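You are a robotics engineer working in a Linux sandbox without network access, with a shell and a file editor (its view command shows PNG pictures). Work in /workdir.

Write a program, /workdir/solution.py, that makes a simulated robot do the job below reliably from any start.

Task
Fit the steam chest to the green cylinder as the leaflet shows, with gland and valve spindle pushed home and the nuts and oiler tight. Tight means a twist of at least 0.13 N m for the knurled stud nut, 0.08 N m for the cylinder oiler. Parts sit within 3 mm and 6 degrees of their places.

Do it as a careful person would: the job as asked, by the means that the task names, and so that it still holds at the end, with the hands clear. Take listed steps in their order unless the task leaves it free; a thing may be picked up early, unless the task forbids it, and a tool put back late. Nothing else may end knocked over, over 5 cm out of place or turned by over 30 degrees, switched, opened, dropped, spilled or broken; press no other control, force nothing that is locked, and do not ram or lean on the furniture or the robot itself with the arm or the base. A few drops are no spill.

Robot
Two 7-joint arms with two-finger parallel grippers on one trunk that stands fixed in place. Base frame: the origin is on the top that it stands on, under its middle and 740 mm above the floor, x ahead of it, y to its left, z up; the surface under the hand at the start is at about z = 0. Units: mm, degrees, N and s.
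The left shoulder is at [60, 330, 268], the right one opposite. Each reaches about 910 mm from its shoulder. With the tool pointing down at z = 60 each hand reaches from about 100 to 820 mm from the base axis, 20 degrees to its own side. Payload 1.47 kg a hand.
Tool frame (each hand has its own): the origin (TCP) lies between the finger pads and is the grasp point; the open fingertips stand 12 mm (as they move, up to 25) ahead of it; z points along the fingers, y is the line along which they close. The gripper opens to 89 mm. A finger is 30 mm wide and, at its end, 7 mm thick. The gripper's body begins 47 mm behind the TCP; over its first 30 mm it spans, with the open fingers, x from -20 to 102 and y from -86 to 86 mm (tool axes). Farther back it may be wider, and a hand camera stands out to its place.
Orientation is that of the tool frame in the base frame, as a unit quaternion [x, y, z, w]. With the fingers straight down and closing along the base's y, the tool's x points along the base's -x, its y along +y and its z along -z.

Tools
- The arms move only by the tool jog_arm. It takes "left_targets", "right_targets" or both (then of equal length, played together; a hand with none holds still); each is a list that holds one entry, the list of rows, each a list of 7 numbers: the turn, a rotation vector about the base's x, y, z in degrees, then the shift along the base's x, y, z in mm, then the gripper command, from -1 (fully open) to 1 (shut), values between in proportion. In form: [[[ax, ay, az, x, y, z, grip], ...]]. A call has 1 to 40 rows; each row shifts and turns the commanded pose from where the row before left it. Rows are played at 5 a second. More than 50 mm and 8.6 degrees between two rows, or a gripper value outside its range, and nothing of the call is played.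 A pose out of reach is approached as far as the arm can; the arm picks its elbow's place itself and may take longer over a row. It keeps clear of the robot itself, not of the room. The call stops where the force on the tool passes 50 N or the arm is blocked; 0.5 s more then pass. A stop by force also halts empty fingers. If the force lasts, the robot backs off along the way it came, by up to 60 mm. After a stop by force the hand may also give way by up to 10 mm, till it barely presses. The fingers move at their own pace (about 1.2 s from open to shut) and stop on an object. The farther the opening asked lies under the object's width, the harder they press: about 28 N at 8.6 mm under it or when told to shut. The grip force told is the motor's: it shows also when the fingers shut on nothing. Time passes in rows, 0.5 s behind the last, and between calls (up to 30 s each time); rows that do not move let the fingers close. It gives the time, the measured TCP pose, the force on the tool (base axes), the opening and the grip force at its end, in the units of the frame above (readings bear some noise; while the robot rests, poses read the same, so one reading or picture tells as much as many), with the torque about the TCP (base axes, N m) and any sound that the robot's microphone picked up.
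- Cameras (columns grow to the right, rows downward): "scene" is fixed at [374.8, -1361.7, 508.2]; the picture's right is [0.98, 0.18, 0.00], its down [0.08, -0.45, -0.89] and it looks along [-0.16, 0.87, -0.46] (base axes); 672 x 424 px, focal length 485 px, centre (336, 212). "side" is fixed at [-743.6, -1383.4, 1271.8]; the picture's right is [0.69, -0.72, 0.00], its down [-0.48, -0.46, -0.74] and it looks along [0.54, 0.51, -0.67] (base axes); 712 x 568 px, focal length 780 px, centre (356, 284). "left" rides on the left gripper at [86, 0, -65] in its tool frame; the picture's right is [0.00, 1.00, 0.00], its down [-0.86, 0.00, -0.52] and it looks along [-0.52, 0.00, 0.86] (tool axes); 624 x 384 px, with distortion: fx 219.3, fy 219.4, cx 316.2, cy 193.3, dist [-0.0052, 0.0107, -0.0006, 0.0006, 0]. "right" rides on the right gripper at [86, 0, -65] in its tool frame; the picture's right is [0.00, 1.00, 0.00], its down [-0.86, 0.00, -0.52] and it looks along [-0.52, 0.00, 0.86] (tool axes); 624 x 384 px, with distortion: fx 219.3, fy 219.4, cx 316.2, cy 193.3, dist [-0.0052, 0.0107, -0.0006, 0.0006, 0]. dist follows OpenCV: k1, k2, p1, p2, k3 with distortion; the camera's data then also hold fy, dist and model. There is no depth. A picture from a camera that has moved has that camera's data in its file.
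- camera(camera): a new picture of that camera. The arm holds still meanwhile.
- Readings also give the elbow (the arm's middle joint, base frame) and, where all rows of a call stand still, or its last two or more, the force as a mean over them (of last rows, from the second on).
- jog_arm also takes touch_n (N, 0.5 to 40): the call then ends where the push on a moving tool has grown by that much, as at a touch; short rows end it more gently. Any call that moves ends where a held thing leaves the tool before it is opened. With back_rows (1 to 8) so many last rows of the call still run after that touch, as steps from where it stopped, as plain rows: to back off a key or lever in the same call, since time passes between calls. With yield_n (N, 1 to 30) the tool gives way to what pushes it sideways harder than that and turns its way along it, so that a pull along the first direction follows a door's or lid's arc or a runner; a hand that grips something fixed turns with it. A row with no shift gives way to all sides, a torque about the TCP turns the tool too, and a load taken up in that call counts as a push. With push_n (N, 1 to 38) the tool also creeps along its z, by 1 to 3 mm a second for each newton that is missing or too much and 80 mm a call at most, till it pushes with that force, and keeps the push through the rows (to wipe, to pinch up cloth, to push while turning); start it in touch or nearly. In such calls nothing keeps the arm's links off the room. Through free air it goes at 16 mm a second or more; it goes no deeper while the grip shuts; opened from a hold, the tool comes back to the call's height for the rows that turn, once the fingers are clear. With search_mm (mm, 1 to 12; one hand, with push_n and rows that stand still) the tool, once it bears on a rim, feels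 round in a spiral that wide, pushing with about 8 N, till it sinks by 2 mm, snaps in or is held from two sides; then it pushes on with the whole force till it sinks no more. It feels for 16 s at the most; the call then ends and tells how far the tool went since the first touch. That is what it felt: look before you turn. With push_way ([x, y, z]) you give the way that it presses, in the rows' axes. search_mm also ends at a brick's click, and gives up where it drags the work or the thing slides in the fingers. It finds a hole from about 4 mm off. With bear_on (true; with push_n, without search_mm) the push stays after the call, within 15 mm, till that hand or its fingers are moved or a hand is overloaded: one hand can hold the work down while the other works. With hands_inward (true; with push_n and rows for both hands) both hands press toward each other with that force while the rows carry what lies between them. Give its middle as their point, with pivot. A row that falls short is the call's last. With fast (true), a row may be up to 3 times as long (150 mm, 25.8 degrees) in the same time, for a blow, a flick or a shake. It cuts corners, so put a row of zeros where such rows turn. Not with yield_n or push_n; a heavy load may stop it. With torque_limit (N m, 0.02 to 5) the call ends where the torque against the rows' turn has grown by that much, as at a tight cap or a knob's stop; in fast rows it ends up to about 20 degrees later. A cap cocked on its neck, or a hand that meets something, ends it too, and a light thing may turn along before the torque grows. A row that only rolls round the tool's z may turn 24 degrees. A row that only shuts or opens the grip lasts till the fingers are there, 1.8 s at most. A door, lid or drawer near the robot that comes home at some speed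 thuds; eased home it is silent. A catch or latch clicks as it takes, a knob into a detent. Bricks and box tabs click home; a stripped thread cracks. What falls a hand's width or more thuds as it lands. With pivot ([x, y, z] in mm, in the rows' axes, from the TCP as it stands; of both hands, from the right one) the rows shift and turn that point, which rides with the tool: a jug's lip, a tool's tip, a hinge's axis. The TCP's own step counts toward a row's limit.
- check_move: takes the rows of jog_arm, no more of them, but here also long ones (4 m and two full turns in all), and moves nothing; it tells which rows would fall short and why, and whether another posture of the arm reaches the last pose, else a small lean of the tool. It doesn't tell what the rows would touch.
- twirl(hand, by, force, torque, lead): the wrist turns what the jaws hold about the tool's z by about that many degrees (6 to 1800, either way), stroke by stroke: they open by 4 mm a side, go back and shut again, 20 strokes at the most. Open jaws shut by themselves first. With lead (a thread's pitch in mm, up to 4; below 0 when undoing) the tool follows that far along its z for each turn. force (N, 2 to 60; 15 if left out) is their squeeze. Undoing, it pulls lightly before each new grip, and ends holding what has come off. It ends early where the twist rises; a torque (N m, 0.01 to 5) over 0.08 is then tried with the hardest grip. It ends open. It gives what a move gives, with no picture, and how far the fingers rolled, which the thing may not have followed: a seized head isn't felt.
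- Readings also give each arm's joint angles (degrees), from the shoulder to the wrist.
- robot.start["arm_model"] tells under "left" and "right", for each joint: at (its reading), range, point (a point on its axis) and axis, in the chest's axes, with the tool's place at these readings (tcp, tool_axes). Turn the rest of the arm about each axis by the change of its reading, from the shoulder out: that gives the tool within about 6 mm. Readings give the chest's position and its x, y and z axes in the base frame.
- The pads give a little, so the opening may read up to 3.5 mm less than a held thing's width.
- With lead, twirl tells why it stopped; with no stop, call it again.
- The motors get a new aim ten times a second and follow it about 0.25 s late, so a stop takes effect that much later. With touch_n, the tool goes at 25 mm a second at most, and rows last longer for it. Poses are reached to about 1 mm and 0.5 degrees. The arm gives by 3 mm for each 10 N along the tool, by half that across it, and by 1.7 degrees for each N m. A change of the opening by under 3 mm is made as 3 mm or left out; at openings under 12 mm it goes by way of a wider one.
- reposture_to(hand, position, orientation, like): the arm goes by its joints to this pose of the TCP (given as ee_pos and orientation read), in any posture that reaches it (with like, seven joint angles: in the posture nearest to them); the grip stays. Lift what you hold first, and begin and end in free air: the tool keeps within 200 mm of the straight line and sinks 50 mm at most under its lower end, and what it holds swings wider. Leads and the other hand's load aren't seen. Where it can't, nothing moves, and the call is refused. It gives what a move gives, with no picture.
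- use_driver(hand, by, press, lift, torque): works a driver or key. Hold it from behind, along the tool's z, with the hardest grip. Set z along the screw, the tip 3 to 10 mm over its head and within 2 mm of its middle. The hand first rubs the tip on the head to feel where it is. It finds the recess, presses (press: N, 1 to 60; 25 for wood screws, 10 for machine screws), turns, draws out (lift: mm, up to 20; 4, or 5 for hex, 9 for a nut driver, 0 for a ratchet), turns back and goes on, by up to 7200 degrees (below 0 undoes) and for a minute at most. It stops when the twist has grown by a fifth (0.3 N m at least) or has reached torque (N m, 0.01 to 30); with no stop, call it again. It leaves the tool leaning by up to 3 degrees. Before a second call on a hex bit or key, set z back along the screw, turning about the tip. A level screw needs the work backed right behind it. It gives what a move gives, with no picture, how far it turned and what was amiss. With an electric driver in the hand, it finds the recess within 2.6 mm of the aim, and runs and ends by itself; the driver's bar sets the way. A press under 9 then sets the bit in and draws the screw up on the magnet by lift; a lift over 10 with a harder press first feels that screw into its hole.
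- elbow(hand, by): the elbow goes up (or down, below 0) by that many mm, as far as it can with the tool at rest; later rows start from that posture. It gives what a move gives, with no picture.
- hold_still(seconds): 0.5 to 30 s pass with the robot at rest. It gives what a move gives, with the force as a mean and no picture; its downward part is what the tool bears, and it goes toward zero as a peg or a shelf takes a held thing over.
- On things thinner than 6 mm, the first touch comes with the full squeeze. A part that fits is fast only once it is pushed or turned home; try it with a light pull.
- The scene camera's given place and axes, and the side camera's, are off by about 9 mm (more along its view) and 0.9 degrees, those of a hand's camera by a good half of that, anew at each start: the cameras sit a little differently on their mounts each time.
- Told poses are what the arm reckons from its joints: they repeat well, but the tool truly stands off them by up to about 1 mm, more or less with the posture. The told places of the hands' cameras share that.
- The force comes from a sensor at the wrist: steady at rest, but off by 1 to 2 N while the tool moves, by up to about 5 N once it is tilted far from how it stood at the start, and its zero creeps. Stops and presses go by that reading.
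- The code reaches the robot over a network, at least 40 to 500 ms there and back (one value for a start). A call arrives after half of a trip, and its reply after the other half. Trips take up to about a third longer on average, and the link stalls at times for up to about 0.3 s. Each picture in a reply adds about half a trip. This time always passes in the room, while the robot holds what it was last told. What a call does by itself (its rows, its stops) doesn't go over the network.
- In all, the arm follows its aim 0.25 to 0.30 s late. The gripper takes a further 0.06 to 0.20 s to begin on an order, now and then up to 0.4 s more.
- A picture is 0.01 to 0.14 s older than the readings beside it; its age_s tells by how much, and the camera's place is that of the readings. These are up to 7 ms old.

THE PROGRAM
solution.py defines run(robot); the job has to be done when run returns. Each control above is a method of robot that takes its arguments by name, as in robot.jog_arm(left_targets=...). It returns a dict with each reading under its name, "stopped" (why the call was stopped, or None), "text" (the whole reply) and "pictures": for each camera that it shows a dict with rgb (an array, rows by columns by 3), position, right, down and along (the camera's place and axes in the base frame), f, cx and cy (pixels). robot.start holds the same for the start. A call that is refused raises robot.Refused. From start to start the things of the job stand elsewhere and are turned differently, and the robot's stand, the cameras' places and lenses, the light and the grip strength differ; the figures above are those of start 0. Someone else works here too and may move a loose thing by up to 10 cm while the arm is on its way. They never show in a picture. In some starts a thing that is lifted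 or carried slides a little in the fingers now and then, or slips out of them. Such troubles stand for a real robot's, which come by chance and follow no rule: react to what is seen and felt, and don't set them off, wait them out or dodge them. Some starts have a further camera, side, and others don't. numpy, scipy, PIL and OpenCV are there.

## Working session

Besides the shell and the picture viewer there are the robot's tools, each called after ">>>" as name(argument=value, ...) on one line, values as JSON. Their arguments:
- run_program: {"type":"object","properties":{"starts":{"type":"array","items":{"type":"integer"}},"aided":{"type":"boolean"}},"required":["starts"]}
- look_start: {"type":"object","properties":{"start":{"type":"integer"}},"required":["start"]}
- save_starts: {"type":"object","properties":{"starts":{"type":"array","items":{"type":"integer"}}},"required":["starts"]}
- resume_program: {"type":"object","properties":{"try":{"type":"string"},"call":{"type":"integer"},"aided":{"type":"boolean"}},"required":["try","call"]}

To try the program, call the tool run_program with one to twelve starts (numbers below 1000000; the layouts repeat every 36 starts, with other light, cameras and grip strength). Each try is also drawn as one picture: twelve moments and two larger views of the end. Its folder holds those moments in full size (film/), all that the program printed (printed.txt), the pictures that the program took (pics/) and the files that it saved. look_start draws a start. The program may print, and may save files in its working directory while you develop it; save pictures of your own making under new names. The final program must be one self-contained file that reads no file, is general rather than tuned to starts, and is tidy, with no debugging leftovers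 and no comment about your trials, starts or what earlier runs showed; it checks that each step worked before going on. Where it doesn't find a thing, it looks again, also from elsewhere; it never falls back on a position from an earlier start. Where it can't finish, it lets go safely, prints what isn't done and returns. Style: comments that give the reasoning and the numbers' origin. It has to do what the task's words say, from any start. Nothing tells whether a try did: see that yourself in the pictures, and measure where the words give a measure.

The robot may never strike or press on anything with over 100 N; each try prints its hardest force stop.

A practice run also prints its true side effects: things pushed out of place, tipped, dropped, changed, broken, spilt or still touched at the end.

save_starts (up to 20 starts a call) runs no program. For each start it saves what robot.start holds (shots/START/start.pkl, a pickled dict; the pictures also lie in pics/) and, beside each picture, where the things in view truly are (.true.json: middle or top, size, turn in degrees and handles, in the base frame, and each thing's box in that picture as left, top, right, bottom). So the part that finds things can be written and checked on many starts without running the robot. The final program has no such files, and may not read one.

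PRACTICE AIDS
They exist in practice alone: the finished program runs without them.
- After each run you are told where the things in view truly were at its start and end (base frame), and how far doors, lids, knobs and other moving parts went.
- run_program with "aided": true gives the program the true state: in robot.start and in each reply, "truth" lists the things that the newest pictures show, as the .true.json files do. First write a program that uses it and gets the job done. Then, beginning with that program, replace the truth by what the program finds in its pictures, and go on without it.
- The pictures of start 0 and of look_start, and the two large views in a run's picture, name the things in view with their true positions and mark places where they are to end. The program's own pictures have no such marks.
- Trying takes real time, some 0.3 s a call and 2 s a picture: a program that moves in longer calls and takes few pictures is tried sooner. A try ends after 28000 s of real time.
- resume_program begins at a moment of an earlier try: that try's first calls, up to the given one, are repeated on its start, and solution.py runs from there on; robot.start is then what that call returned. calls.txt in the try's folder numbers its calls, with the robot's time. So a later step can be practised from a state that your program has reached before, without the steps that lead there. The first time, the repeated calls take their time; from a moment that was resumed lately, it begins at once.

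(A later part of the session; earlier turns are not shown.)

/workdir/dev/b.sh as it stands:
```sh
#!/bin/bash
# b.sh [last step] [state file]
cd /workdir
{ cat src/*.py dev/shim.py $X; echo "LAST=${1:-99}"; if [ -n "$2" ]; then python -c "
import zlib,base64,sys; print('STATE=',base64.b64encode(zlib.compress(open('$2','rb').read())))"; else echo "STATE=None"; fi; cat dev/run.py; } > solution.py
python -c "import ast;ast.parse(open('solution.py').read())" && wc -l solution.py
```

```bash
cd /workdir && wc src/*.py dev/*.py dev/b.sh dev/L && cat src/a_shapes.py src/b_edges.py
```

```text
   432   2405  17701 src/a_shapes.py
   296   1908  15549 src/b_edges.py
   366   2404  19398 src/c_find.py
   313   1979  16258 src/d_motion.py
   136   1124   7819 src/e_plan.py
   418   2519  21956 src/f_job.py
   162   1081   8555 src/g_steps.py
    15     69    930 dev/aid.py
    46    140   2467 dev/base0.py
    58    235   3452 dev/base1.py
     5     27    368 dev/ed.py
    23     78   1594 dev/handpic.py
    12     53    802 dev/lay.py
    69    251   3930 dev/lib.py
    11     54    701 dev/m1.py
    18     44    812 dev/m2.py
    22     73   1280 dev/m3.py
    10     26    593 dev/m4.py
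    37    126   2308 dev/m5.py
    36    120   2137 dev/m6.py
    25     74   1362 dev/m7.py
    77    265   4728 dev/meas.py
    11     38    555 dev/mont.py
    14     55    720 dev/mp.py
    15     56    966 dev/n1.py
    21     98   1836 dev/n2.py
    10     58    745 dev/n3.py
    36    117   2175 dev/n4.py
     5     18    239 dev/pk2png.py
     5     18    169 dev/q1.py
    23    119   1538 dev/q2.py
     9     37    460 dev/q3.py
    55    272   2792 dev/q4.py
     9     51    493 dev/q5.py
    10     55    646 dev/q6.py
    14     55    903 dev/q7.py
    27    143   2017 dev/q8.py
     6     29    328 dev/r1.py
    10     28    557 dev/r2.py
    33    109   1581 dev/r3.py
    13     47    564 dev/r4.py
    10     34    558 dev/r5.py
    12     47    675 dev/r6.py
    42    173   2610 dev/run.py
    46    189   3002 dev/shim.py
     7     18    415 dev/t10.py
    13     42    808 dev/t11.py
    17     47    921 dev/t12.py
    21     57   1133 dev/t13.py
    13     33    678 dev/t14.py
    26     63   1349 dev/t15.py
    26     73   1422 dev/t16.py
    14     37    754 dev/t17.py
    20     49    983 dev/t18.py
    23     66   1352 dev/t19.py
    23     65   1297 dev/t20.py
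    20     59    989 dev/t21.py
    10     42    591 dev/t22.py
     7     32    393 dev/t24.py
    14     61    919 dev/t25.py
     7     33    433 dev/t26.py
    20     64   1159 dev/t27.py
    16     56   1262 dev/t28.py
     8     33    573 dev/t29.py
    13     65   1008 dev/t30.py
    11     47    798 dev/t31.py
    25     75   1451 dev/t32.py
     9     24    571 dev/t33.py
    36    130   1908 dev/t34.py
    27     73   1367 dev/t9.py
    13     52    857 dev/u1.py
    11     43    594 dev/u2.py
     5     13    173 dev/w1.py
    23     83   1069 dev/w2.py
    10     32    506 dev/w3.py
    23    102   1525 dev/x1.py
    28     85   2009 dev/x2.py
    33    128   2046 dev/x3.py
     6     45    382 dev/b.sh
     3     57    337 dev/L
  3604  18885 194861 total
"""Fit the steam chest to the green cylinder, as the leaflet shows.

Leaflet order: gasket, slide valve, chest (bore on the piston rod's side), gland, valve
spindle, second gasket, cover, four nuts, oiler.

Everything is found with the two hand cameras. Colour proposes where a part lies; its edges,
matched to a model of the part, give its pose. Units are mm, degrees, N and N m.
"""
import collections
import functools
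import heapq
import itertools

import cv2
import numpy as np
from scipy.ndimage import map_coordinates
from scipy.spatial import ConvexHull
from scipy.spatial.transform import Rotation

# ------------------------------------------------------------------------------------------
# Poses, as 4 x 4 matrices
# ------------------------------------------------------------------------------------------
X, Y, Z = np.eye(3)
ORIGIN = np.zeros(3)
inv = np.linalg.inv
norm = np.linalg.norm


def rigid(rotation, xyz):
    m = np.eye(4)
    m[:3, :3], m[:3, 3] = rotation, xyz
    return m


def turn(degrees):
    """The rotation matrix of a rotation vector."""
    return cv2.Rodrigues(np.radians(np.asarray(degrees, float)))[0]


def pose(xyz=(0, 0, 0), yaw=0, pitch=0, roll=0):
    return rigid(turn(yaw * Z) @ turn(pitch * Y) @ turn(roll * X), xyz)


def apply(m, points):
    return np.asarray(points, float) @ m[:3, :3].T + m[:3, 3]


def moved(m, shift=(0, 0, 0), degrees=(0, 0, 0)):
    """A pose shifted, and turned about its own origin, both in the base's axes."""
    return rigid(turn(degrees) @ m[:3, :3], m[:3, 3] + shift)


def difference(a, b):
    """The shift and the rotation vector that take pose a to pose b."""
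    rotation = Rotation.from_matrix(b[:3, :3] @ a[:3, :3].T)
    return b[:3, 3] - a[:3, 3], rotation.as_rotvec(degrees=True)


def angle_between(a, b):
    return np.degrees(np.arccos(np.clip(a @ b / (norm(a) * norm(b)), -1, 1)))


def heading(vector):
    return np.degrees(np.arctan2(vector[1], vector[0]))


def wrap(degrees):
    return (degrees + 180) % 360 - 180


def unit(vectors):
    return vectors / np.maximum(norm(vectors, axis=-1, keepdims=True), 1e-9)


# ------------------------------------------------------------------------------------------
# Shapes
# ------------------------------------------------------------------------------------------
COLOURS = [None, "green", "steel", "brass", "copper", "bronze", "wood"]
DIRECTIONS = Rotation.random(200, random_state=0).apply(Z)


class Shape:
    """A thing's geometry: convex solids (what it fills, hides and looks like, listed from
    the bottom up), sharp edges, and turned surfaces, whose outline depends on the viewer."""

    def __init__(self):
        self.solids = []                # (colour, corners, bounding planes)
        self.edges = np.zeros((0, 6))   # a point on an edge, and the edge's direction there
        self.turned = np.zeros((0, 8))  # a point on an axis, the axis, the radius, its slope
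        self.underside = self.edges     # edges that only count when seen from below the top
        self.thickness = 0              # of a thin plate, whose edges have it on their left

    def solid(self, colour, corners):
        corners = np.array(corners, float)
        planes = np.unique(ConvexHull(corners).equations.round(5), axis=0)
        self.solids.append((colour, corners, planes))

    def box(self, colour, xs, ys, zs):
        self.solid(colour, list(itertools.product(xs, ys, zs)))

    def frame(self, colour, outer, inner, zs):
        """A plate with a window; outer and inner are half lengths and half widths."""
        for s in (-1, 1):
            self.box(colour, (-outer[0], outer[0]), (s * inner[1], s * outer[1]), zs)
            self.box(colour, (s * inner[0], s * outer[0]), (-inner[1], inner[1]), zs)

    @staticmethod
    def spokes(axis, count):
        a = 2 * np.pi * np.arange(count)[:, None] / count
        return np.cos(a) * Y + np.sin(a) * np.cross(axis, Y)

    def lathe(self, colour, origin, axis, profile, sides=12, outlined=True):
        """A turned solid about x or z; the profile lists (place along the axis, radius)."""
        for (s0, r0), (s1, r1) in zip(profile, profile[1:]):
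            self.solid(colour, np.vstack([origin + s * axis + r * self.spokes(axis, sides)
                                          for s, r in ((s0, r0), (s1, r1))]))
            if outlined:
                rows = [[*(origin + (s0 + (s1 - s0) * t) * axis), *axis, r0 + (r1 - r0) * t,
                         (r1 - r0) / (s1 - s0)] for t in self.stations(s1 - s0, 2.5)]
                self.turned = np.vstack([self.turned, rows])

    @staticmethod
    def stations(length, spacing):
        count = max(1, int(abs(length) / spacing))
        return (np.arange(count) + 0.5) / count

    def line(self, a, b, spacing=2.5):
        a, b = np.array(a, float), np.array(b, float)
        rows = [[*(a + (b - a) * t), *unit(b - a)] for t in self.stations(norm(b - a), spacing)]
        self.edges = np.vstack([self.edges, rows])

    def rectangle(self, centre, a, b, corner=1.0, spacing=4, sense=1):
        """A level outline of half sizes a and b, less its rounded corners. A hole's outline
        runs the other way round."""
        for out, way, length in ((a * X, Y, b), (b * Y, -X, a), (-a * X, -Y, b), (-b * Y, X, a)):
            half = sense * (length - corner) * way
            self.line(centre + out - half, centre + out + half, spacing)

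    def circle(self, centre, axis, radius, count=12):
        out = self.spokes(axis, count)
        self.edges = np.vstack([self.edges, np.c_[centre + radius * out, np.cross(axis, out)]])

    def repeat_edges_underneath(self):
        self.underside = self.edges * (1, 1, 0, 1, 1, 1)

    def corners(self):
        return np.vstack([corners for _, corners, _ in self.solids])

    def spans(self):
        """Each solid's rows in corners."""
        ends = np.cumsum([0] + [len(corners) for _, corners, _ in self.solids])
        return [slice(a, b) for a, b in zip(ends, ends[1:])]

    def middle(self):
        return (self.corners.min(0) + self.corners.max(0)) / 2

    def radius(self):
        return norm(self.corners - self.middle, axis=1).max()

    def skin(self):
        """Points along the solids' edges and diagonals, 4 mm apart (more on long ones)."""
        points = [self.corners]
        for _, corners, _ in self.solids:
            pairs = {pair for face in ConvexHull(corners).simplices
                     for pair in itertools.combinations(sorted(face), 2)}
            for a, b in (corners[list(pair)] for pair in pairs):
                t = self.stations(norm(b - a), max(4, norm(b - a) / 12))
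                points.append(a + (b - a) * t[:, None])
        return np.unique(np.vstack(points).round(1), axis=0)

    def surface(self):
        """Points scattered evenly over the outside: their places, normals and colours' numbers,
        and for each of the DIRECTIONS, which of them show from there."""
        rng = np.random.default_rng(0)
        hulls = [(COLOURS.index(colour) + 1, ConvexHull(c)) for colour, c, _ in self.solids]
        numbers, faces, normals = map(np.array, zip(*(
            (number, hull.points[face], plane[:3]) for number, hull in hulls
            for face, plane in zip(hull.simplices, hull.equations))))
        areas = norm(np.cross(faces[:, 1] - faces[:, 0], faces[:, 2] - faces[:, 0]), axis=1)
        chosen = np.searchsorted(np.cumsum(areas), self.stations(400, 1) * areas.sum())
        points = np.einsum("nc,ncx->nx", rng.dirichlet((1, 1, 1), len(chosen)), faces[chosen])
        shown = np.array([~self.hides(self.middle + 250 * way, points + 0.3 * normals[chosen], 0)
                          for way in DIRECTIONS])
        outside = shown.any(0)
        return points[outside], normals[chosen][outside], numbers[chosen][outside], shown[:, outside]

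    def outline(self, eye):
        """Points and directions of all edges, hidden or not, for a viewer at eye."""
        centre, axis = self.turned[:, :3], self.turned[:, 3:6]
        radius, slope = self.turned[:, 6:7], self.turned[:, 7:]
        along = ((eye - centre) * axis).sum(1, keepdims=True)
        across = eye - centre - along * axis
        # The line of sight grazes a cone where the cosine from the viewer's side is this.
        cosine = (radius + slope * along) / np.maximum(norm(across, axis=1, keepdims=True), 1e-6)
        grazed = np.abs(cosine[:, 0]) < 0.95
        sine = np.sqrt(np.maximum(1 - cosine ** 2, 0))
        rows = [self.edges.copy()]
        if self.thickness:
            # Where a thin wall faces the viewer, the plate ends at its lower edge.
            facing = ((eye - self.edges[:, :3]) * np.cross(self.edges[:, 3:], Z)).sum(1) > 0
            rows[0][facing, 2] -= self.thickness
        if eye[2] < self.edges[:, 2].max():
            rows.append(self.underside)
        for s in (-1, 1):
            out = cosine * unit(across) + s * sine * np.cross(axis, unit(across))
            rows.append(np.c_[centre + radius * out, unit(axis + slope * out)][grazed])
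        rows = np.vstack(rows)
        return rows[:, :3], rows[:, 3:]

    def hides(self, eye, points, grow):
        """Which points lie behind the shape, seen from eye, with the shape grown by grow."""
        hidden = np.zeros(len(points), bool)
        for _, _, planes in self.solids:
            outside = planes[:, :3] @ eye + planes[:, 3] - grow
            rate = (points - eye) @ planes[:, :3].T
            rate[np.abs(rate) < 1e-9] = 1e-9
            crossing = -outside / rate
            enters = np.where(rate < 0, crossing, 0).max(1)
            leaves = np.where(rate > 0, crossing, 1).min(1)
            hidden |= np.maximum(enters, 0) < np.minimum(leaves, 1)
        return hidden


# The sizes below were measured in close pictures of the parts (where polished round ones look
# up to 1 mm thinner than they are). Each part's x is the way that the piston rod points once
# it is fitted, and its z is then up.
STUDS = [np.array([x, y, 0.0]) for x, y in ((40, 21.5), (-40, -21.5), (40, -21.5), (-40, 21.5))]
STUD_TOP = 130
SHOULDER = 113          # where a stud's thread ends, and a plate can hang
PLATE = (48, 29)        # half length and half width of the gaskets, the chest and the cover


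def cylinder_shape():
    s = Shape()
    s.box("green", (-60, 60), (-50, 50), (0, 8))
    s.lathe("green", 45 * Z, X, [(-52, 32), (52, 32)], outlined=False)
    for end in (-1, 1):
        s.lathe(None, 45 * Z, X, [(52 * end, 30), (57 * end, 30)], outlined=False)
    s.lathe("brass", 45 * Z, X, [(57, 8), (69, 8)], outlined=False)
    s.lathe("steel", 45 * Z, X, [(69, 4), (100, 4)])
    s.box("green", (-49, 49), (-30, 30), (45, 77))
    s.box("steel", (-49, 49), (-30, 30), (77, 78))
    s.rectangle((0, 0, 78), 49, 30, corner=4)
    for x, half in ((-11, 1.55), (0, 3.2), (11, 1.55)):      # the steam ports
        s.rectangle((x, 0, 78), half, 10, spacing=3)
    for stud in STUDS:
        s.lathe(None, stud, Z, [(78, 2.45), (STUD_TOP - 2, 2.5)], sides=8)
        s.circle(stud + STUD_TOP * Z, Z, 1.5)
    return s


def plate_edges(s, z):
    s.rectangle((0, 0, z), *PLATE, corner=5)
    for stud in STUDS:
        s.circle(stud + z * Z, -Z, 3.2, 12)


def gasket_shape():
    s = Shape()
    s.frame("copper", PLATE, (32, 15), (0, 2))
    plate_edges(s, 2)
    s.rectangle((0, 0, 2), 32.1, 15.15, sense=-1)
    s.thickness = 2
    return s


def valve_shape():
    s = Shape()
    s.box("bronze", (-15, 15), (-14, 14), (0, 11))
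    for side in (-1, 1):
        s.box("bronze", (-15, 15), (4 * side, 14 * side), (11, 22))
        s.line((-13, 14 * side, 22), (13, 14 * side, 22))
        s.line((-11, 4 * side, 22), (11, 4 * side, 22))
        s.line((15 * side, -13, 0), (15 * side, 13, 0))
        s.line((-13, 14 * side, 0), (13, 14 * side, 0))
        for end in (-15, 15):
            s.line((end, 7 * side, 22), (end, 13 * side, 22), 2)
            s.line((end, 14 * side, 2), (end, 14 * side, 20), 4)
    return s


def chest_shape():
    s = Shape()
    s.frame("green", PLATE, (32, 15), (0, 25))
    s.frame("steel", PLATE, (32, 15), (25, 26))
    plate_edges(s, 26)
    s.rectangle((0, 0, 26), 32, 15)
    s.repeat_edges_underneath()
< truncated lines 377-530 >
... current correction of the camera's mount is
    applied whenever the view is used, so earlier views gain from a later calibration."""

    def __init__(self, picture, arm):
        self.arm, self.rgb = arm, picture["rgb"]
        self.told = camera_pose(picture)
        self.tool = self.told @ inv(arm.told_mount)
        self.hand = Thing("hand", self.tool, hand_shape(round(arm.width), False))
        self.focal = np.array([picture["f"], picture.get("fy", picture["f"])], float)
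        self.middle = np.array([picture["cx"], picture["cy"]], float)
        self.distortion = np.array(picture.get("dist", np.zeros(5)), float)
        self.size = np.array(self.rgb.shape[1::-1])

    @property
    def camera(self):
        return self.told @ self.arm.mount_error

    def project(self, points):
        """Pixels of points that are given in the camera's frame."""
        depth = np.maximum(points[..., 2], 1.0)
        x, y = np.clip(points[..., 0] / depth, -3, 3), np.clip(points[..., 1] / depth, -3, 3)
        k1, k2, p1, p2, k3 = self.distortion[:5]
        r = np.minimum(x * x + y * y, 3.5)      # the lens model holds to the picture's corner
        radial = 1 + r * (k1 + r * (k2 + r * k3))
        return np.stack([x * radial + 2 * p1 * x * y + p2 * (r + 2 * x * x),
                         y * radial + 2 * p2 * x * y + p1 * (r + 2 * y * y)],
                        -1) * self.focal + self.middle

    def pixels(self, points):
        return self.project(apply(inv(self.camera), points))

    def inside(self, pixels, border=3):
        return ((pixels >= border) & (pixels < self.size - 1 - border)).all(-1)

    def rays(self, pixels):
        (fx, fy), (cx, cy) = self.focal, self.middle
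        flat = cv2.undistortPoints(np.array(pixels, float).reshape(-1, 1, 2), np.array(
            [[fx, 0, cx], [0, fy, cy], [0, 0, 1]]), self.distortion)[:, 0]
        return np.c_[flat, np.ones(len(flat))] @ self.camera[:3, :3].T

    def on_level(self, pixel, z):
        ray, eye = self.rays(pixel)[0], self.camera[:3, 3]
        return eye + ray * (z - eye[2]) / min(ray[2], -1e-3)

    def channels(self):
        """Brightness and two colour differences. Colour counts more, since shadows and
        highlights make edges in brightness that are no edges of a part."""
        r, g, b = cv2.split(cv2.GaussianBlur(self.rgb.astype(np.float32), (0, 0), 0.6))
        return [(r + g + b) / 3, 1.2 * (r - b), 2 * g - r - b]

    def grain(self):
        """Each pixel's edge as a complex number: twice the angle of its normal, and a size
        that levels off at 1 for a clear edge."""
        smooth = [cv2.GaussianBlur(c, (0, 0), 0.8) for c in self.channels]
        slopes = [cv2.Sobel(c, -1, 1, 0) / 8 + 1j * cv2.Sobel(c, -1, 0, 1) / 8 for c in smooth]
        energy = sum(np.abs(s) ** 2 for s in slopes)
        return sum(s * s for s in slopes) / (energy + 4 * np.sqrt(energy) + 4)

    def colours(self):
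        """How much each pixel looks like each material, from 0 to 1. Colours are taken as
        ratios, and against the blue mat's, which cancels the light and the camera's cast."""
        r, g, b = cv2.split(np.log(cv2.GaussianBlur(self.rgb.astype(np.float32), (0, 0), 0.7) + 4))
        features = np.dstack([r - b, 2 * g - r - b, (r + g + b) / 3])
        samples = features[::3, ::3].reshape(-1, 3)
        blue = samples[(samples[:, 0] < -0.12) & (samples[:, 1] < 0.2)]
        if len(blue) > 0.05 * len(samples):
            mat = np.median(blue, 0)
            for _ in range(3):
                mat = np.median(samples[norm((samples - mat) * (1, 1, 0.2), axis=1) < 0.15], 0)
            self.arm.mat_colour = mat
        warmth, greenness, light = np.moveaxis(features - self.arm.mat_colour, -1, 0)
        hue = greenness / np.maximum(warmth, 0.2)
        green = ramp(greenness - 0.6 * warmth, 0.06, 0.18)
        warm = ramp(warmth, 0.3, 0.5) * (1 - green)
        brown = warm * ramp(hue, 0.32, 0.2) * ramp(hue, -0.16, -0.06)
        return {"mat": ramp(np.hypot(warmth, 1.5 * greenness), 0.2, 0.1),
                "green": green,
                "steel": ramp(warmth, 0.08, 0.17) * ramp(light, -0.25, 0.1) * (1 - warm - green),
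                "brass": np.maximum(warm * ramp(hue, 0.14, 0.26),
                                    ramp(light, 0.6, 0.9) * ramp(warmth, 0.35, 0.55)),
                "copper": warm * ramp(hue, -0.02, -0.1),
                "bronze": brown * ramp(warmth, 0.5, 0.8),
                "wood": brown}

    def paint(self, thing, canvas, corner=(0, 0), ink=None):
        """Draw a thing on a canvas whose first pixel is the picture's pixel at corner: in the
        given ink, or else each solid in the number of its colour."""
        world = apply(thing.pose, thing.shape.corners)
        pixels = (16 * (self.pixels(world) - corner)).astype(np.int32)
        parts = [(world[rows, 2].max().round(), i) for i, rows in enumerate(thing.shape.spans)]
        for _, i in sorted(parts):
            number = COLOURS.index(thing.shape.solids[i][0]) + 1 if ink is None else ink
            cv2.fillConvexPoly(canvas, cv2.convexHull(pixels[thing.shape.spans[i]]), number,
                               shift=4)

    def unhidden(self, others=()):
        """The pixels that neither the hand nor one of the other things covers."""
        canvas = np.zeros(self.rgb.shape[:2], np.uint8)
        self.paint(self.hand, canvas, ink=1)
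        canvas = cv2.dilate(canvas, np.ones((13, 9)))   # so near, 1 mm of error is 4 pixels
        for thing in others:
            if apply(inv(self.camera), thing.centre)[2] > 0:
                self.paint(thing, canvas, ink=1)
        return canvas == 0

    def shows(self, points, others=()):
        """Which points are in the picture, and behind neither the hand nor another thing."""
        shows = self.inside(self.pixels(points))
        for other, grow in [(self.hand, 1.0)] + [(other, 0.3) for other in others]:
            back = inv(other.pose)
            shows &= ~other.shape.hides(apply(back, self.camera[:3, 3]), apply(back, points), grow)
        return shows

    def visible_edges(self, thing, others=(), riders=()):
        """Points and directions, in the thing's frame, of those of its edges that show, and
        of those of any things that ride on it."""
        eye = apply(inv(thing.pose), self.camera[:3, 3])
        points, ways = thing.shape.outline(eye)
        shows = ~thing.shape.hides(eye, points, -0.3) & self.shows(
            apply(thing.pose, points), [other for other in others if other is not thing])
        points, ways = points[shows], ways[shows]
        for rider in riders:
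            relative, more = inv(thing.pose) @ rider.pose, self.visible_edges(rider, others)
            points = np.vstack([points, apply(relative, more[0])])
            ways = np.vstack([ways, more[1] @ relative[:3, :3].T])
        return points, ways

    def sample(self, colour, points):
        """How much the picture looks like a colour at those of the points that lie in it."""
        pixels = self.pixels(points)
        column, row = pixels[self.inside(pixels)].round().astype(int).T
        return self.colours[colour][row, column]

    def pixels_and_normals(self, at, points, ways):
        pixels = self.pixels(apply(at, points))
        along = unit(self.pixels(apply(at, points + 0.1 * ways)) - pixels)
        return pixels, along[:, ::-1] * (1, -1)

    def edges_near(self, pixels, normals, reach):
        """The offset of the clearest edge within reach along each normal, or NaN."""
        step = 0.25
        offsets = np.arange(-reach - 0.5, reach + 0.6, step)
        probe = pixels[:, None] + offsets[:, None] * normals[:, None]
        values = np.stack([map_coordinates(c, (probe[..., 1], probe[..., 0]), order=3,
                                           mode="nearest", prefilter=False)
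                           for c in self.channels], -1)
        slope, offsets = norm(values[:, 4:] - values[:, :-4], axis=2), offsets[2:-2]
        before, here, after = slope[:, :-2], slope[:, 1:-1], slope[:, 2:]
        peaks = (here >= before) & (here > after) & (here > 4)
        best = (peaks * here * np.exp(-(offsets[1:-1] / reach) ** 2)).argmax(1)
        i = np.arange(len(pixels))
        a, b, c = before[i, best], here[i, best], after[i, best]
        summit = offsets[best + 1] + step * 0.5 * (a - c) / np.minimum(a - 2 * b + c, -1e-6)
        return np.where(peaks[i, best], summit, np.nan)

    def support(self, thing, others=(), riders=()):
        """The share of a thing's visible edges that the picture bears out within a pixel."""
        points, ways = self.visible_edges(thing, others, riders)
        if len(points) < 8:
            return 0.0
        pixels, normals = self.pixels_and_normals(thing.pose, points, ways)
        column, row = pixels.round().astype(int).T
        aligned = (self.grain[row, column] * (normals @ (1, -1j)) ** 2).real > 0.15
        return float(np.mean(aligned & (np.abs(self.edges_near(pixels, normals, 2)) < 1)))

    def scan(self, thing, shifts, turns, others=(), riders=()):
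        """Try every shift with every turn (about the thing's middle, in the base's axes) and
        move the thing, with its riders, to where their edges lie best on the picture's."""
        points, ways = self.visible_edges(thing, others, riders)
        if len(points) < 8:
            return
        keep = np.linspace(0, len(points) - 1, min(len(points), 160)).astype(int)
        points, ways, shifts = points[keep], ways[keep], np.array(shifts, float)
        to_camera, centre, best = inv(self.camera), thing.centre, (-np.inf, None)
        for degrees in turns:
            at = rigid(turn(degrees), centre) @ pose(-centre) @ thing.pose
            normals = self.pixels_and_normals(at, points, ways)[1]
            pixels = self.project(apply(to_camera @ at, points)
                                  + (shifts @ to_camera[:3, :3].T)[:, None])
            column, row = np.moveaxis(np.clip(pixels + 0.5, 0, self.size - 1).astype(int), -1, 0)
            scores = (self.grain[row, column] * (normals @ (1, -1j)) ** 2).real.mean(1)
            if scores.max() > best[0]:
                best = scores.max(), moved(at, shifts[scores.argmax()])
        carry(thing, riders, best[1])


def carry(thing, riders, to):
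    motion = to @ inv(thing.pose)
    for one in (thing, *riders):
        one.pose = motion @ one.pose


def lattice(*axes):
    """All sums of multiples of some directions; each is given as (direction, range, step)."""
    lines = [np.arange(-reach, reach + step / 2, step)[:, None] * way for way, reach, step in axes]
    return np.array([sum(parts) for parts in itertools.product(*lines)])


def fit_edges(views, spreads, others=(), reaches=(3, 2, 1.5), mount_spread=None):
    """Move things until their edges lie on the pictures' edges.

    spreads gives for each thing how far it is expected to be off: three shifts and three
    turns in its own axes, or a matrix whose columns are such motions. A fitted part moves
    with the cylinder as well. With mount_spread the camera's mount is corrected too."""
    things = list(spreads)
    starts = [thing.pose for thing in things]
    motions = [np.diag(s) if np.ndim(s) == 1 else np.array(s) for s in spreads.values()]
    arm = views[0].arm
    if mount_spread is not None:
        starts.append(arm.mount_error)
        motions.append(np.diag(mount_spread))
    ends = np.cumsum([m.shape[1] for m in motions])
    everything = things + [o for o in others if o not in spreads]

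    def place(x):
        steps = [motion @ part for motion, part in zip(motions, np.split(x, ends[:-1]))]
        poses = [start @ rigid(turn(step[3:]), step[:3]) for start, step in zip(starts, steps)]
        carried = np.eye(4)
        for thing, start, at in zip(things, starts, poses):
            if thing.kind == "cylinder":
                carried = at @ inv(start)
            thing.pose = at if thing.step is None else carried @ at
        if mount_spread is not None:
            arm.mount_error = poses[-1]

    def misses(x, matches):
        place(x)
        return np.concatenate([((view.pixels(apply(thing.pose, points)) - found) * normals).sum(1)
                               for view, thing, points, found, normals in matches])

    x = np.zeros(ends[-1])
    for reach in reaches:
        matches = []
        for view, thing in itertools.product(views, things):
            points, ways = view.visible_edges(thing, everything)
            pixels, normals = view.pixels_and_normals(thing.pose, points, ways)
            offsets = view.edges_near(pixels, normals, reach)
            ok = np.isfinite(offsets)
            matches.append((view, thing, points[ok],
                            pixels[ok] + offsets[ok, None] * normals[ok], normals[ok]))
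        miss = misses(x, matches)
        slopes = np.array([(misses(x + 0.01 * e, matches) - miss) / 0.01
                           for e in np.eye(len(x))]).T
        step = np.zeros(len(x))
        for scale in reach * np.array([0.6, 0.4, 0.3, 0.25, 0.25, 0.25]):
            # Neighbouring points share their errors, so each counts as if good to 0.7 pixels.
            weights = 1 / (1 + ((miss + slopes @ step) / scale) ** 2) / 0.7 ** 2
            step = -np.linalg.solve(slopes.T * weights @ slopes + np.eye(len(x)),
                                    slopes.T @ (weights * miss) + x)
        x += step
        place(x)


def calibrate(views, anchor):
    """Correct the camera's mount from views of one thing that lies level on the bench, taken
    with the wrist turned different ways. Returns how well the views then agree with it."""
    arm, rows, seen = views[0].arm, [], []
    guess = anchor.pose
    for view in views:
        copy = anchor.at(guess)
        # The mount is off by up to 15 mm, and so was the camera that found the thing.
        view.scan(copy, lattice((X, 28, 2), (Y, 28, 2), (Z, 16, 4)), lattice((Z, 4, 4)))
        fit_edges([view], {copy: [3, 3, 3, 1, 1, 3]}, reaches=(4, 3, 2, 1.5))
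        if view.support(copy) > 0.5:
            # It seems to lie off its true place by the mount's shift, turned with the camera.
            rows.append(np.c_[np.eye(3)[:, :2], -view.camera[:3, :3]])
            seen.append((view, copy))
    if len(seen) < 3:
        return 0.0
    seeming = np.concatenate([copy.centre - anchor.centre * Z for _, copy in seen])
    x = np.linalg.lstsq(np.vstack(rows), seeming, rcond=0.02)[0]
    arm.mount_error = arm.mount_error @ pose(x[2:])
    anchor.pose = moved(anchor.pose, (*(x[:2] - anchor.centre[:2]), 0),
                        difference(anchor.pose, seen[0][1].pose)[1] * Z)
    views = [view for view, _ in seen]
    fit_edges(views, {anchor: [3, 3, 0, 0, 0, 2]}, reaches=(5, 4, 3, 2, 1.5, 1.5),
              mount_spread=[5, 5, 5, 1, 1, 1])
    return min(view.support(anchor) for view in views)
```

```bash
cd /workdir && cat src/c_find.py
```

```text
# ------------------------------------------------------------------------------------------
# Finding the parts
# ------------------------------------------------------------------------------------------
COUNTS = {"cylinder": 1, "gasket": 2, "valve": 1, "chest": 1, "gland": 1, "spindle": 1,
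          "cover": 1, "nut": 4, "oiler": 1}
KEY_COLOUR = {"cylinder": "steel", "gasket": "copper", "valve": "bronze", "chest": "steel",
              "gland": "brass", "spindle": "steel", "cover": "green", "nut": "brass",
              "oiler": "brass"}
STANDS = {"gasket": "rack", "spindle": "rest"}


def lying(kind, pitch=0, roll=0):
    """A part's pose when it lies on the mat, tipped that way."""
    at = pose(pitch=pitch, roll=roll)
    return moved(at, -apply(at, SHAPES[kind].corners)[:, 2].min() * Z)


# How each part can lie, and after how many degrees of yaw it looks the same again. The first
# way is the one in which it is laid out; it may come to lie in the others later.
RESTING = {
    "cylinder": [(pose(), 360)],
    "gasket": [(pose(20 * Z), 180), (pose(), 180)],
    "valve": [(pose(), 180), (lying("valve", roll=90), 360), (lying("valve", 90), 360),
              (lying("valve", roll=180), 180)],
    "chest": [(pose(), 180), (lying("chest", roll=90), 360), (lying("chest", 90), 360)],
    "gland": [(lying("gland"), 360), (lying("gland", 90), 60)],
    "spindle": [(pose(25 * Z), 360), (lying("spindle", -2.5), 360)],
    "cover": [(pose(), 180), (lying("cover", roll=149), 360), (lying("cover", 160), 360),
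              (lying("cover", 90), 360)],
    "nut": [(pose(), 1), (lying("nut", 90), 180)],
    "oiler": [(lying("oiler", 86), 360), (pose(), 1)],
}


def scale(view, thing):
    """Pixels per millimetre at a thing."""
    return view.focal[0] / max(apply(inv(view.camera), thing.centre)[2], 30)


def silhouette(view, thing, unhidden, border):
    """A thing drawn on a cutout of the picture with a border of some millimetres: the colours'
    numbers, which of those pixels show, and the cutout's slices."""
    pixels = view.pixels(apply(thing.pose, thing.shape.corners))
    border = border * scale(view, thing) + 2
    low = np.clip(pixels.min(0) - border, 0, view.size - 1).astype(int)
    high = np.clip(pixels.max(0) + border, low + 1, view.size).astype(int)
    canvas = np.zeros((high - low)[::-1], np.uint8)
    view.paint(thing, canvas, low)
    cutout = slice(low[1], high[1]), slice(low[0], high[0])
    return canvas, unhidden[cutout], cutout


def likeness(view, thing, unhidden):
    """How well a thing's colours fill its outline and end there, from 0 to 1. Small patches
    count for more than their area, as it is they that tell one end from the other."""
    canvas, shows, cutout = silhouette(view, thing, unhidden, 6)
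    total, weights = 0.0, 1e-6
    for number, colour in enumerate(COLOURS[1:], 2):
        mine = shows & (canvas == number)
        if mine.any():
            seen, area = view.colours[colour][cutout], mine.sum()
            spilt = seen[shows & (canvas == 0)].sum() * (colour == KEY_COLOUR.get(thing.kind))
            total += np.sqrt(area) * seen[mine].sum() / (area + spilt)
            weights += np.sqrt(area)
    return float(total / weights)


def share_in_sight(view, thing, others):
    return view.shows(apply(thing.pose, thing.shape.skin[::3]), others).mean()


def on_our_mat(view, thing, unhidden):
    """The other kits on the bench and the leaflet's drawings have the same colours, but
    they are not surrounded by the blue mat."""
    canvas, shows, cutout = silhouette(view, thing, unhidden, 25)
    around = shows & (canvas == 0)
    return around.any() and view.colours["mat"][cutout][around].mean() > 0.3


def blobs(view, colour, unhidden):
    """The middle and the area of each patch of a colour."""
    mask = ((view.colours[colour] > 0.4) & unhidden).astype(np.uint8)
    _, _, stats, middles = cv2.connectedComponentsWithStats(mask)
    return [(middle, area) for middle, area in zip(middles[1:], stats[1:, 4]) if area > 30]


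def lay_on(view, thing, middle, unhidden):
    """Shift a thing along the bench until its key colour has its middle at a pixel. Returns
    the area that this colour then covers."""
    area = 0
    for _ in range(2):
        canvas, shows, cutout = silhouette(view, thing, unhidden, 0)
        rows, columns = np.nonzero(shows & (canvas == COLOURS.index(KEY_COLOUR[thing.kind]) + 1))
        area = len(rows)
        if area:
            now = columns.mean() + cutout[1].start, rows.mean() + cutout[0].start
            level = thing.centre[2]
            thing.pose = moved(thing.pose, view.on_level(middle, level) - view.on_level(now, level))
    return area


def nudge(view, thing, unhidden):
    """Shift and turn a thing for as long as its colours fit better."""
    step, best = 0.08 * thing.shape.radius, likeness(view, thing, unhidden)
    for own_shift, yaw in ((X, 0), (Y, 0), (ORIGIN, 4), (X, 0), (Y, 0)):
        for sign in (-1, 1):
            for _ in range(5):
                shift = turn(heading(thing.pose[:, 0]) * Z) @ own_shift * step * sign
                trial = thing.at(pose(thing.centre + shift, sign * yaw) @ pose(-thing.centre)
                                 @ thing.pose)
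                score = likeness(view, trial, unhidden)
                if score <= best:
                    break
                best, thing.pose = score, trial.pose


def sliding(thing, shift=2.0, degrees=3.0, rise=0.0):
    """The motions of a thing that rests on something level, in the form that fit_edges takes."""
    back, middle = thing.pose[:3, :3].T, thing.shape.middle
    up = back @ Z
    return np.array([np.r_[shift * back @ X, ORIGIN], np.r_[shift * back @ Y, ORIGIN],
                     np.r_[rise * up, ORIGIN],
                     np.r_[np.radians(degrees) * np.cross(middle, up), degrees * up]]).T


def sharpen(view, thing, others=()):
    """Take a thing's pose from where its colours put it to where its edges are."""
    pixel = 1 / scale(view, thing)
    reach = 3 * pixel + 0.06 * thing.shape.radius
    view.scan(thing, lattice((X, reach, 0.75 * pixel), (Y, reach, 0.75 * pixel)),
              lattice((Z, 9, 3)), others)
    fit_edges([view], {thing: sliding(thing)}, others, reaches=(2, 1.5))


def stand_agrees(view, thing, known):
    """A gasket or the spindle lies raised if, and only if, there is wood under it."""
    if thing.kind not in STANDS:
        return True
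    level = RESTING[thing.kind][0][0][2, 3]
    stand = Thing(STANDS[thing.kind], pose((*thing.pose[:2, 3], level), heading(thing.pose[:, 0])))
    return (likeness(view, stand, view.unhidden([thing, *known])) > 0.25) == on_stand(thing)


def on_stand(thing):
    return thing.kind in STANDS and 15 < thing.pose[2, 3] < 30


def perched(thing):
    """Whether a part lies on or against something other than the mat or its stand."""
    return not any(angle_between(thing.pose[2, :3], resting[2, :3]) < 1
                   and abs(thing.pose[2, 3] - resting[2, 3]) < 0.5
                   for resting, _ in RESTING[thing.kind])


def find(view, kinds, known=(), as_laid_out=False):
    """The parts of these kinds that a view shows, other than the known things. A true match
    scores 1.3 to 1.9 for colours and edges together; chance matches stay below."""
    unhidden, found = view.unhidden(known), []
    patches = {colour: blobs(view, colour, unhidden) for colour in map(KEY_COLOUR.get, kinds)}
    for kind in kinds:
        for (middle, area), (way, (resting, period)) in itertools.product(
                patches[KEY_COLOUR[kind]], enumerate(RESTING[kind][:1 if as_laid_out else None])):
            centre = apply(resting, SHAPES[kind].middle)
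            spot = view.on_level(middle, centre[2])
            tries = [Thing(kind, pose(spot, yaw) @ pose(-centre) @ resting)
                     for yaw in range(0, period, 8 if kind == "spindle" else 15)]
            if norm(spot - view.camera[:3, 3]) > 520 \
                    or not 0.35 < lay_on(view, tries[0], middle, unhidden) / area < 3.5:
                continue
            for thing in tries[1:]:
                lay_on(view, thing, middle, unhidden)
            tries.sort(key=lambda thing: -likeness(view, thing, unhidden))
            if likeness(view, tries[0], unhidden) < 0.3 or not on_our_mat(view, tries[0], unhidden):
                continue
            # The colours of the likeliest may fit nearly as well when turned; the edges decide.
            turned = [t for t in tries if norm(difference(t.pose, tries[0].pose)[1]) > 50]
            for thing in [tries[0]] + turned[:1]:
                nudge(view, thing, unhidden)
                sharpen(view, thing, known)
                colours, edges = likeness(view, thing, unhidden), view.support(thing, known)
                thing.score = colours + edges - 0.05 * (way > 0)
                if thing.score > 1.1 and edges > 0.35 and stand_agrees(view, thing, known) \
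                        and share_in_sight(view, thing, known) > 0.6:
                    found.append(thing)
    return best_apart(found)


def overlap(a, b):
    """Whether one thing's middle lies within the other, or within 8 mm of it."""
    def within(thing, point):
        own, corners = apply(inv(thing.pose), point), thing.shape.corners
        return (own > corners.min(0) - 8).all() and (own < corners.max(0) + 8).all()
    return within(a, np.r_[b.centre[:2], a.centre[2]]) or within(b, np.r_[a.centre[:2], b.centre[2]])


def best_apart(things):
    """Of things that claim the same spot, only the one with the best score. A piece of a large
    part can pass for a small part, so size counts too."""
    kept = []
    for thing in sorted(things, key=lambda t: -t.score - 0.004 * t.shape.radius):
        if not any(overlap(thing, other) for other in kept):
            kept.append(thing)
    return kept


def evidence(view, known):
    """For each colour's number, how much each pixel speaks for an unknown thing of that colour,
    rather than for the mat or a known thing. A known thing may hide it, so it counts less."""
    canvas = np.zeros(view.rgb.shape[:2], np.uint8)
    for thing in sorted(known, key=lambda t: t.centre[2]):
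        if apply(inv(view.camera), thing.centre)[2] > 0:
            view.paint(thing, canvas)
    seen = np.array([view.colours["mat"], np.maximum(view.colours["steel"], 0.5)]
                    + [view.colours[colour] for colour in COLOURS[1:]], np.float32)
    expected = np.max([cv2.dilate((canvas == number).astype(np.uint8), np.ones((3, 3))) * picture
                       for number, picture in enumerate(seen)], 0)
    gain = np.maximum(seen - expected - 0.15, np.where(canvas > 0, -0.25, -0.8))
    return (gain * (view.unhidden() & view.inside(np.indices(view.size).T))).astype(np.float32)


def look_up(view, gain, numbers, points):
    column, row = np.moveaxis(np.clip(view.pixels(points) + 0.5, 0, view.size - 1).astype(int), -1, 0)
    return gain[numbers, row, column]


def likely_places(views, gains, shape, around):
    """The four places within 180 mm where the views agree best on an unexplained patch of a
    shape's size, in each of its main colours."""
    places = lattice((X, 180, 6), (Y, 180, 6), (Z, 78, 6)) + (*around[:2], 82)
    numbers = np.flatnonzero(np.bincount(shape.surface[2]) > 0.1 * len(shape.surface[2]))
    votes = np.zeros(len(places))
    for view, gain in zip(views, gains):
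        blur = 0.4 * shape.radius * view.focal[0] / 220
        patches = np.array([cv2.GaussianBlur(g, (0, 0), blur) - cv2.GaussianBlur(g, (0, 0), 3 * blur)
                            for g in np.maximum(gain[numbers], 0)])
        vote = look_up(view, patches, np.arange(len(numbers))[:, None], places)
        votes += np.sqrt(np.maximum(vote, 0)).prod(0) ** (1 / len(numbers))
    chosen = []
    for _ in range(4):
        chosen.append(places[votes.argmax()])
        votes[norm(places - chosen[-1], axis=1) < shape.radius + 10] = 0
    return np.array(chosen)


def colour_fit(views, gains, shape, rotations, centres):
    """For many poses at once: the evidence that the shape covers, per usual area of it."""
    points, normals, numbers, shown = shape.surface
    points = (points - shape.middle) @ rotations.transpose(0, 2, 1) + centres[:, None]
    total = 0
    for view, gain in zip(views, gains):
        eye = unit(np.einsum("hji,hj->hi", rotations, view.camera[:3, 3] - centres))
        areas = np.maximum(eye @ normals.T, 0) * shown[(eye @ DIRECTIONS.T).argmax(1)]
        total += 4 * (areas * look_up(view, gain, numbers, points)).mean(1)
    return total / len(views)


def evolve(views, gains, shape, rotations, places, axes):
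    """Start from each rotation near one of the places, and improve the best 24 of these poses
    by random changes that grow smaller, turning about the given axes only. Returns those poses
    and their colour_fit, the best first."""
    rng, kept, brood = np.random.default_rng(0), 24, 24
    size = 2 + 0.12 * shape.radius
    centres = rng.choice(places, len(rotations)) + size * rng.normal(size=(len(rotations), 3))
    best = np.argsort(-colour_fit(views, gains, shape, rotations, centres))[:kept]
    for spread in np.geomspace(1, 0.1, 14):
        shifts, turns = spread * rng.normal(size=(2, kept * brood, 3)) \
            * (np.arange(kept * brood) % brood > 0)[:, None]
        centres = centres[best].repeat(brood, 0) + 0.7 * size * shifts
        rotations = Rotation.from_rotvec(12 * turns * axes, degrees=True).as_matrix() \
            @ rotations[best].repeat(brood, 0)
        scores = colour_fit(views, gains, shape, rotations, centres)
        best = scores.reshape(kept, brood).argmax(1) + brood * np.arange(kept)
    return [(rigid(rotations[i], centres[i]) @ pose(-shape.middle), scores[i])
            for i in sorted(best, key=lambda i: -scores[i])]


def make_out(views, kind, around, known):
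    """Find a part that may have fallen anyhow, from views from several sides; None if they
    don't show it. It is taken to lie in one of its usual ways unless another fits clearly better."""
    shape, gains = SHAPES[kind], [evidence(view, known) for view in views]
    places, found = likely_places(views, gains, shape, around), []
    searches = [(np.array([turn(yaw * Z) @ at[:3, :3] for yaw in np.arange(0, 360, 0.6)]), Z)
                for at in {at[2, :3].tobytes(): at for at, _ in RESTING[kind]}.values()]
    for rotations, axes in searches + [(Rotation.random(4000, random_state=0).as_matrix(), X + Y + Z)]:
        level, tried = axes is Z, []
        for at, colours in evolve(views, gains, shape, rotations, places, axes):
            if len(tried) < (2 if level else 5) and colours > 0.1 and all(
                    norm(np.r_[difference(at, other)]) > 12 for other in tried):
                tried.append(at)
                thing = Thing(kind, at)
                if kind == "gasket" and at[2, 2] < 0:       # it is the same on both sides
                    thing.pose = at @ pose(2 * Z, roll=180)
                fit_edges(views, {thing: sliding(thing, rise=2) if level else [2, 2, 2, 4, 4, 4]},
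                          known, reaches=(5, 4, 3, 2, 1.5))
                for resting, _ in RESTING[kind] if level else ():
                    drop = thing.pose[2, 3] - resting[2, 3]
                    if angle_between(thing.pose[2, :3], resting[2, :3]) < 1 and abs(drop) < 2.5:
                        thing.pose = moved(thing.pose, -drop * Z)
                edges = np.mean(sorted(view.support(thing, known) for view in views)[-2:])
                colours = colour_fit(views, gains, shape, thing.pose[None, :3, :3],
                                     thing.centre[None])[0]
                thing.score = edges + colours + 0.08 * level + 0.08 * (not perched(thing))
                thing.detail = (edges, colours, level)
                if edges > 0.4 and colours > 0.1:
                    found.append(thing)
    make_out.found = found
    return max(found, key=lambda thing: thing.score, default=None)


def rod_end(views, cylinder):
    """1 if the piston rod is at the cylinder's +x end, -1 if at the other. It leaves the end
    cover through a brass nut."""
    votes = sum(end * view.sample("brass", apply(cylinder.pose, [(63 * end, 0, 51)])).sum()
                for view in views for end in (-1, 1))
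    return 1 if votes >= 0 else -1


def bore_end(view, chest, others=()):
    """1 if the view shows the chest's bore at its +x end, -1 if at the other, 0 if it can't
    tell. The bore is a grey patch, 12.4 mm wide, in one of the two green end faces."""
    eye = apply(inv(chest.pose), view.camera[:3, 3])
    end = int(np.sign(eye[0]))
    middle = np.array([end * PLATE[0], 0, 13])
    bore, beside = (apply(chest.pose, [middle + (0, y, z) for y in ys for z in (-2, 0, 2)])
                    for ys in ((-3, 0, 3), (-16, -13, 13, 16)))
    height = 12.4 * end * unit(eye - middle)[0] * scale(view, chest)
    if height < 4 or not view.shows(np.vstack([bore, beside]),
                                    [other for other in others if other is not chest]).all():
        return 0
    bore, beside = view.sample("green", bore).mean(), view.sample("green", beside).mean()
    return 0 if beside < 0.8 else end if bore < 0.4 else -end if bore > 0.9 else 0


def map_the_rest(views, things):
    """Heights, on Ground's grid, of what stands on the bench besides the known things.

    Whatever no view shows as bare mat is an obstacle. The large pale ones are leaflets, which
    lean back from their front edge and rise by 1.4 mm for each millimetre. The others are
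    pieces of other kits, about 30 mm high."""
    cell = 5
    grid = np.moveaxis(np.indices(Ground.SIZE // cell), 0, -1) * cell + Ground.CORNER + cell / 2
    points = np.dstack([grid, np.zeros(grid.shape[:2])])
    looked_at, blue, green, pale = np.zeros((4, *grid.shape[:2]), np.uint8)
    for view in views:
        pixels = view.pixels(points)
        column, row = np.moveaxis(np.clip(pixels.round().astype(int), 0, view.size - 1), -1, 0)
        shows = view.inside(pixels) & view.unhidden()[row, column] \
            & (norm(points - view.camera[:3, 3], axis=2) < 640)
        looked_at |= shows
        for seen, colour in ((blue, "mat"), (green, "green"), (pale, "steel")):
            mask = cv2.erode((view.colours[colour] > 0.4).astype(np.uint8), np.ones((3, 3)))
            _, labels, stats, _ = cv2.connectedComponentsWithStats(mask)
            seen |= shows & ((labels > 0) & (stats[labels, 4] > 1500))[row, column]
    known = (Ground(things).height(points) > 0).astype(np.uint8)
    # Closing by 100 mm bridges the drawings; opening by as much leaves nothing but leaflets.
    paper = cv2.morphologyEx(pale & ~blue & ~known & (grid[..., 0] > 280), cv2.MORPH_CLOSE,
                             np.ones((21, 21))) & ~blue
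    paper = cv2.morphologyEx(paper, cv2.MORPH_OPEN, np.ones((15, 21)))
    heights = np.minimum(1.4 * cell * np.cumsum(np.maximum.accumulate(paper), 0), 200)
    # A part also hides a strip of mat beside it, which is no obstacle.
    pieces = looked_at & ~blue & ~green & ~cv2.dilate(known, np.ones((11, 11)))
    pieces = cv2.morphologyEx(pieces, cv2.MORPH_OPEN, np.ones((3, 3))) * (grid[..., 0] > 0)
    heights = np.maximum(cv2.dilate(heights, np.ones((3, 3))), 30 * pieces)
    return np.kron(heights, np.ones((cell, cell))).astype(np.float32)
```

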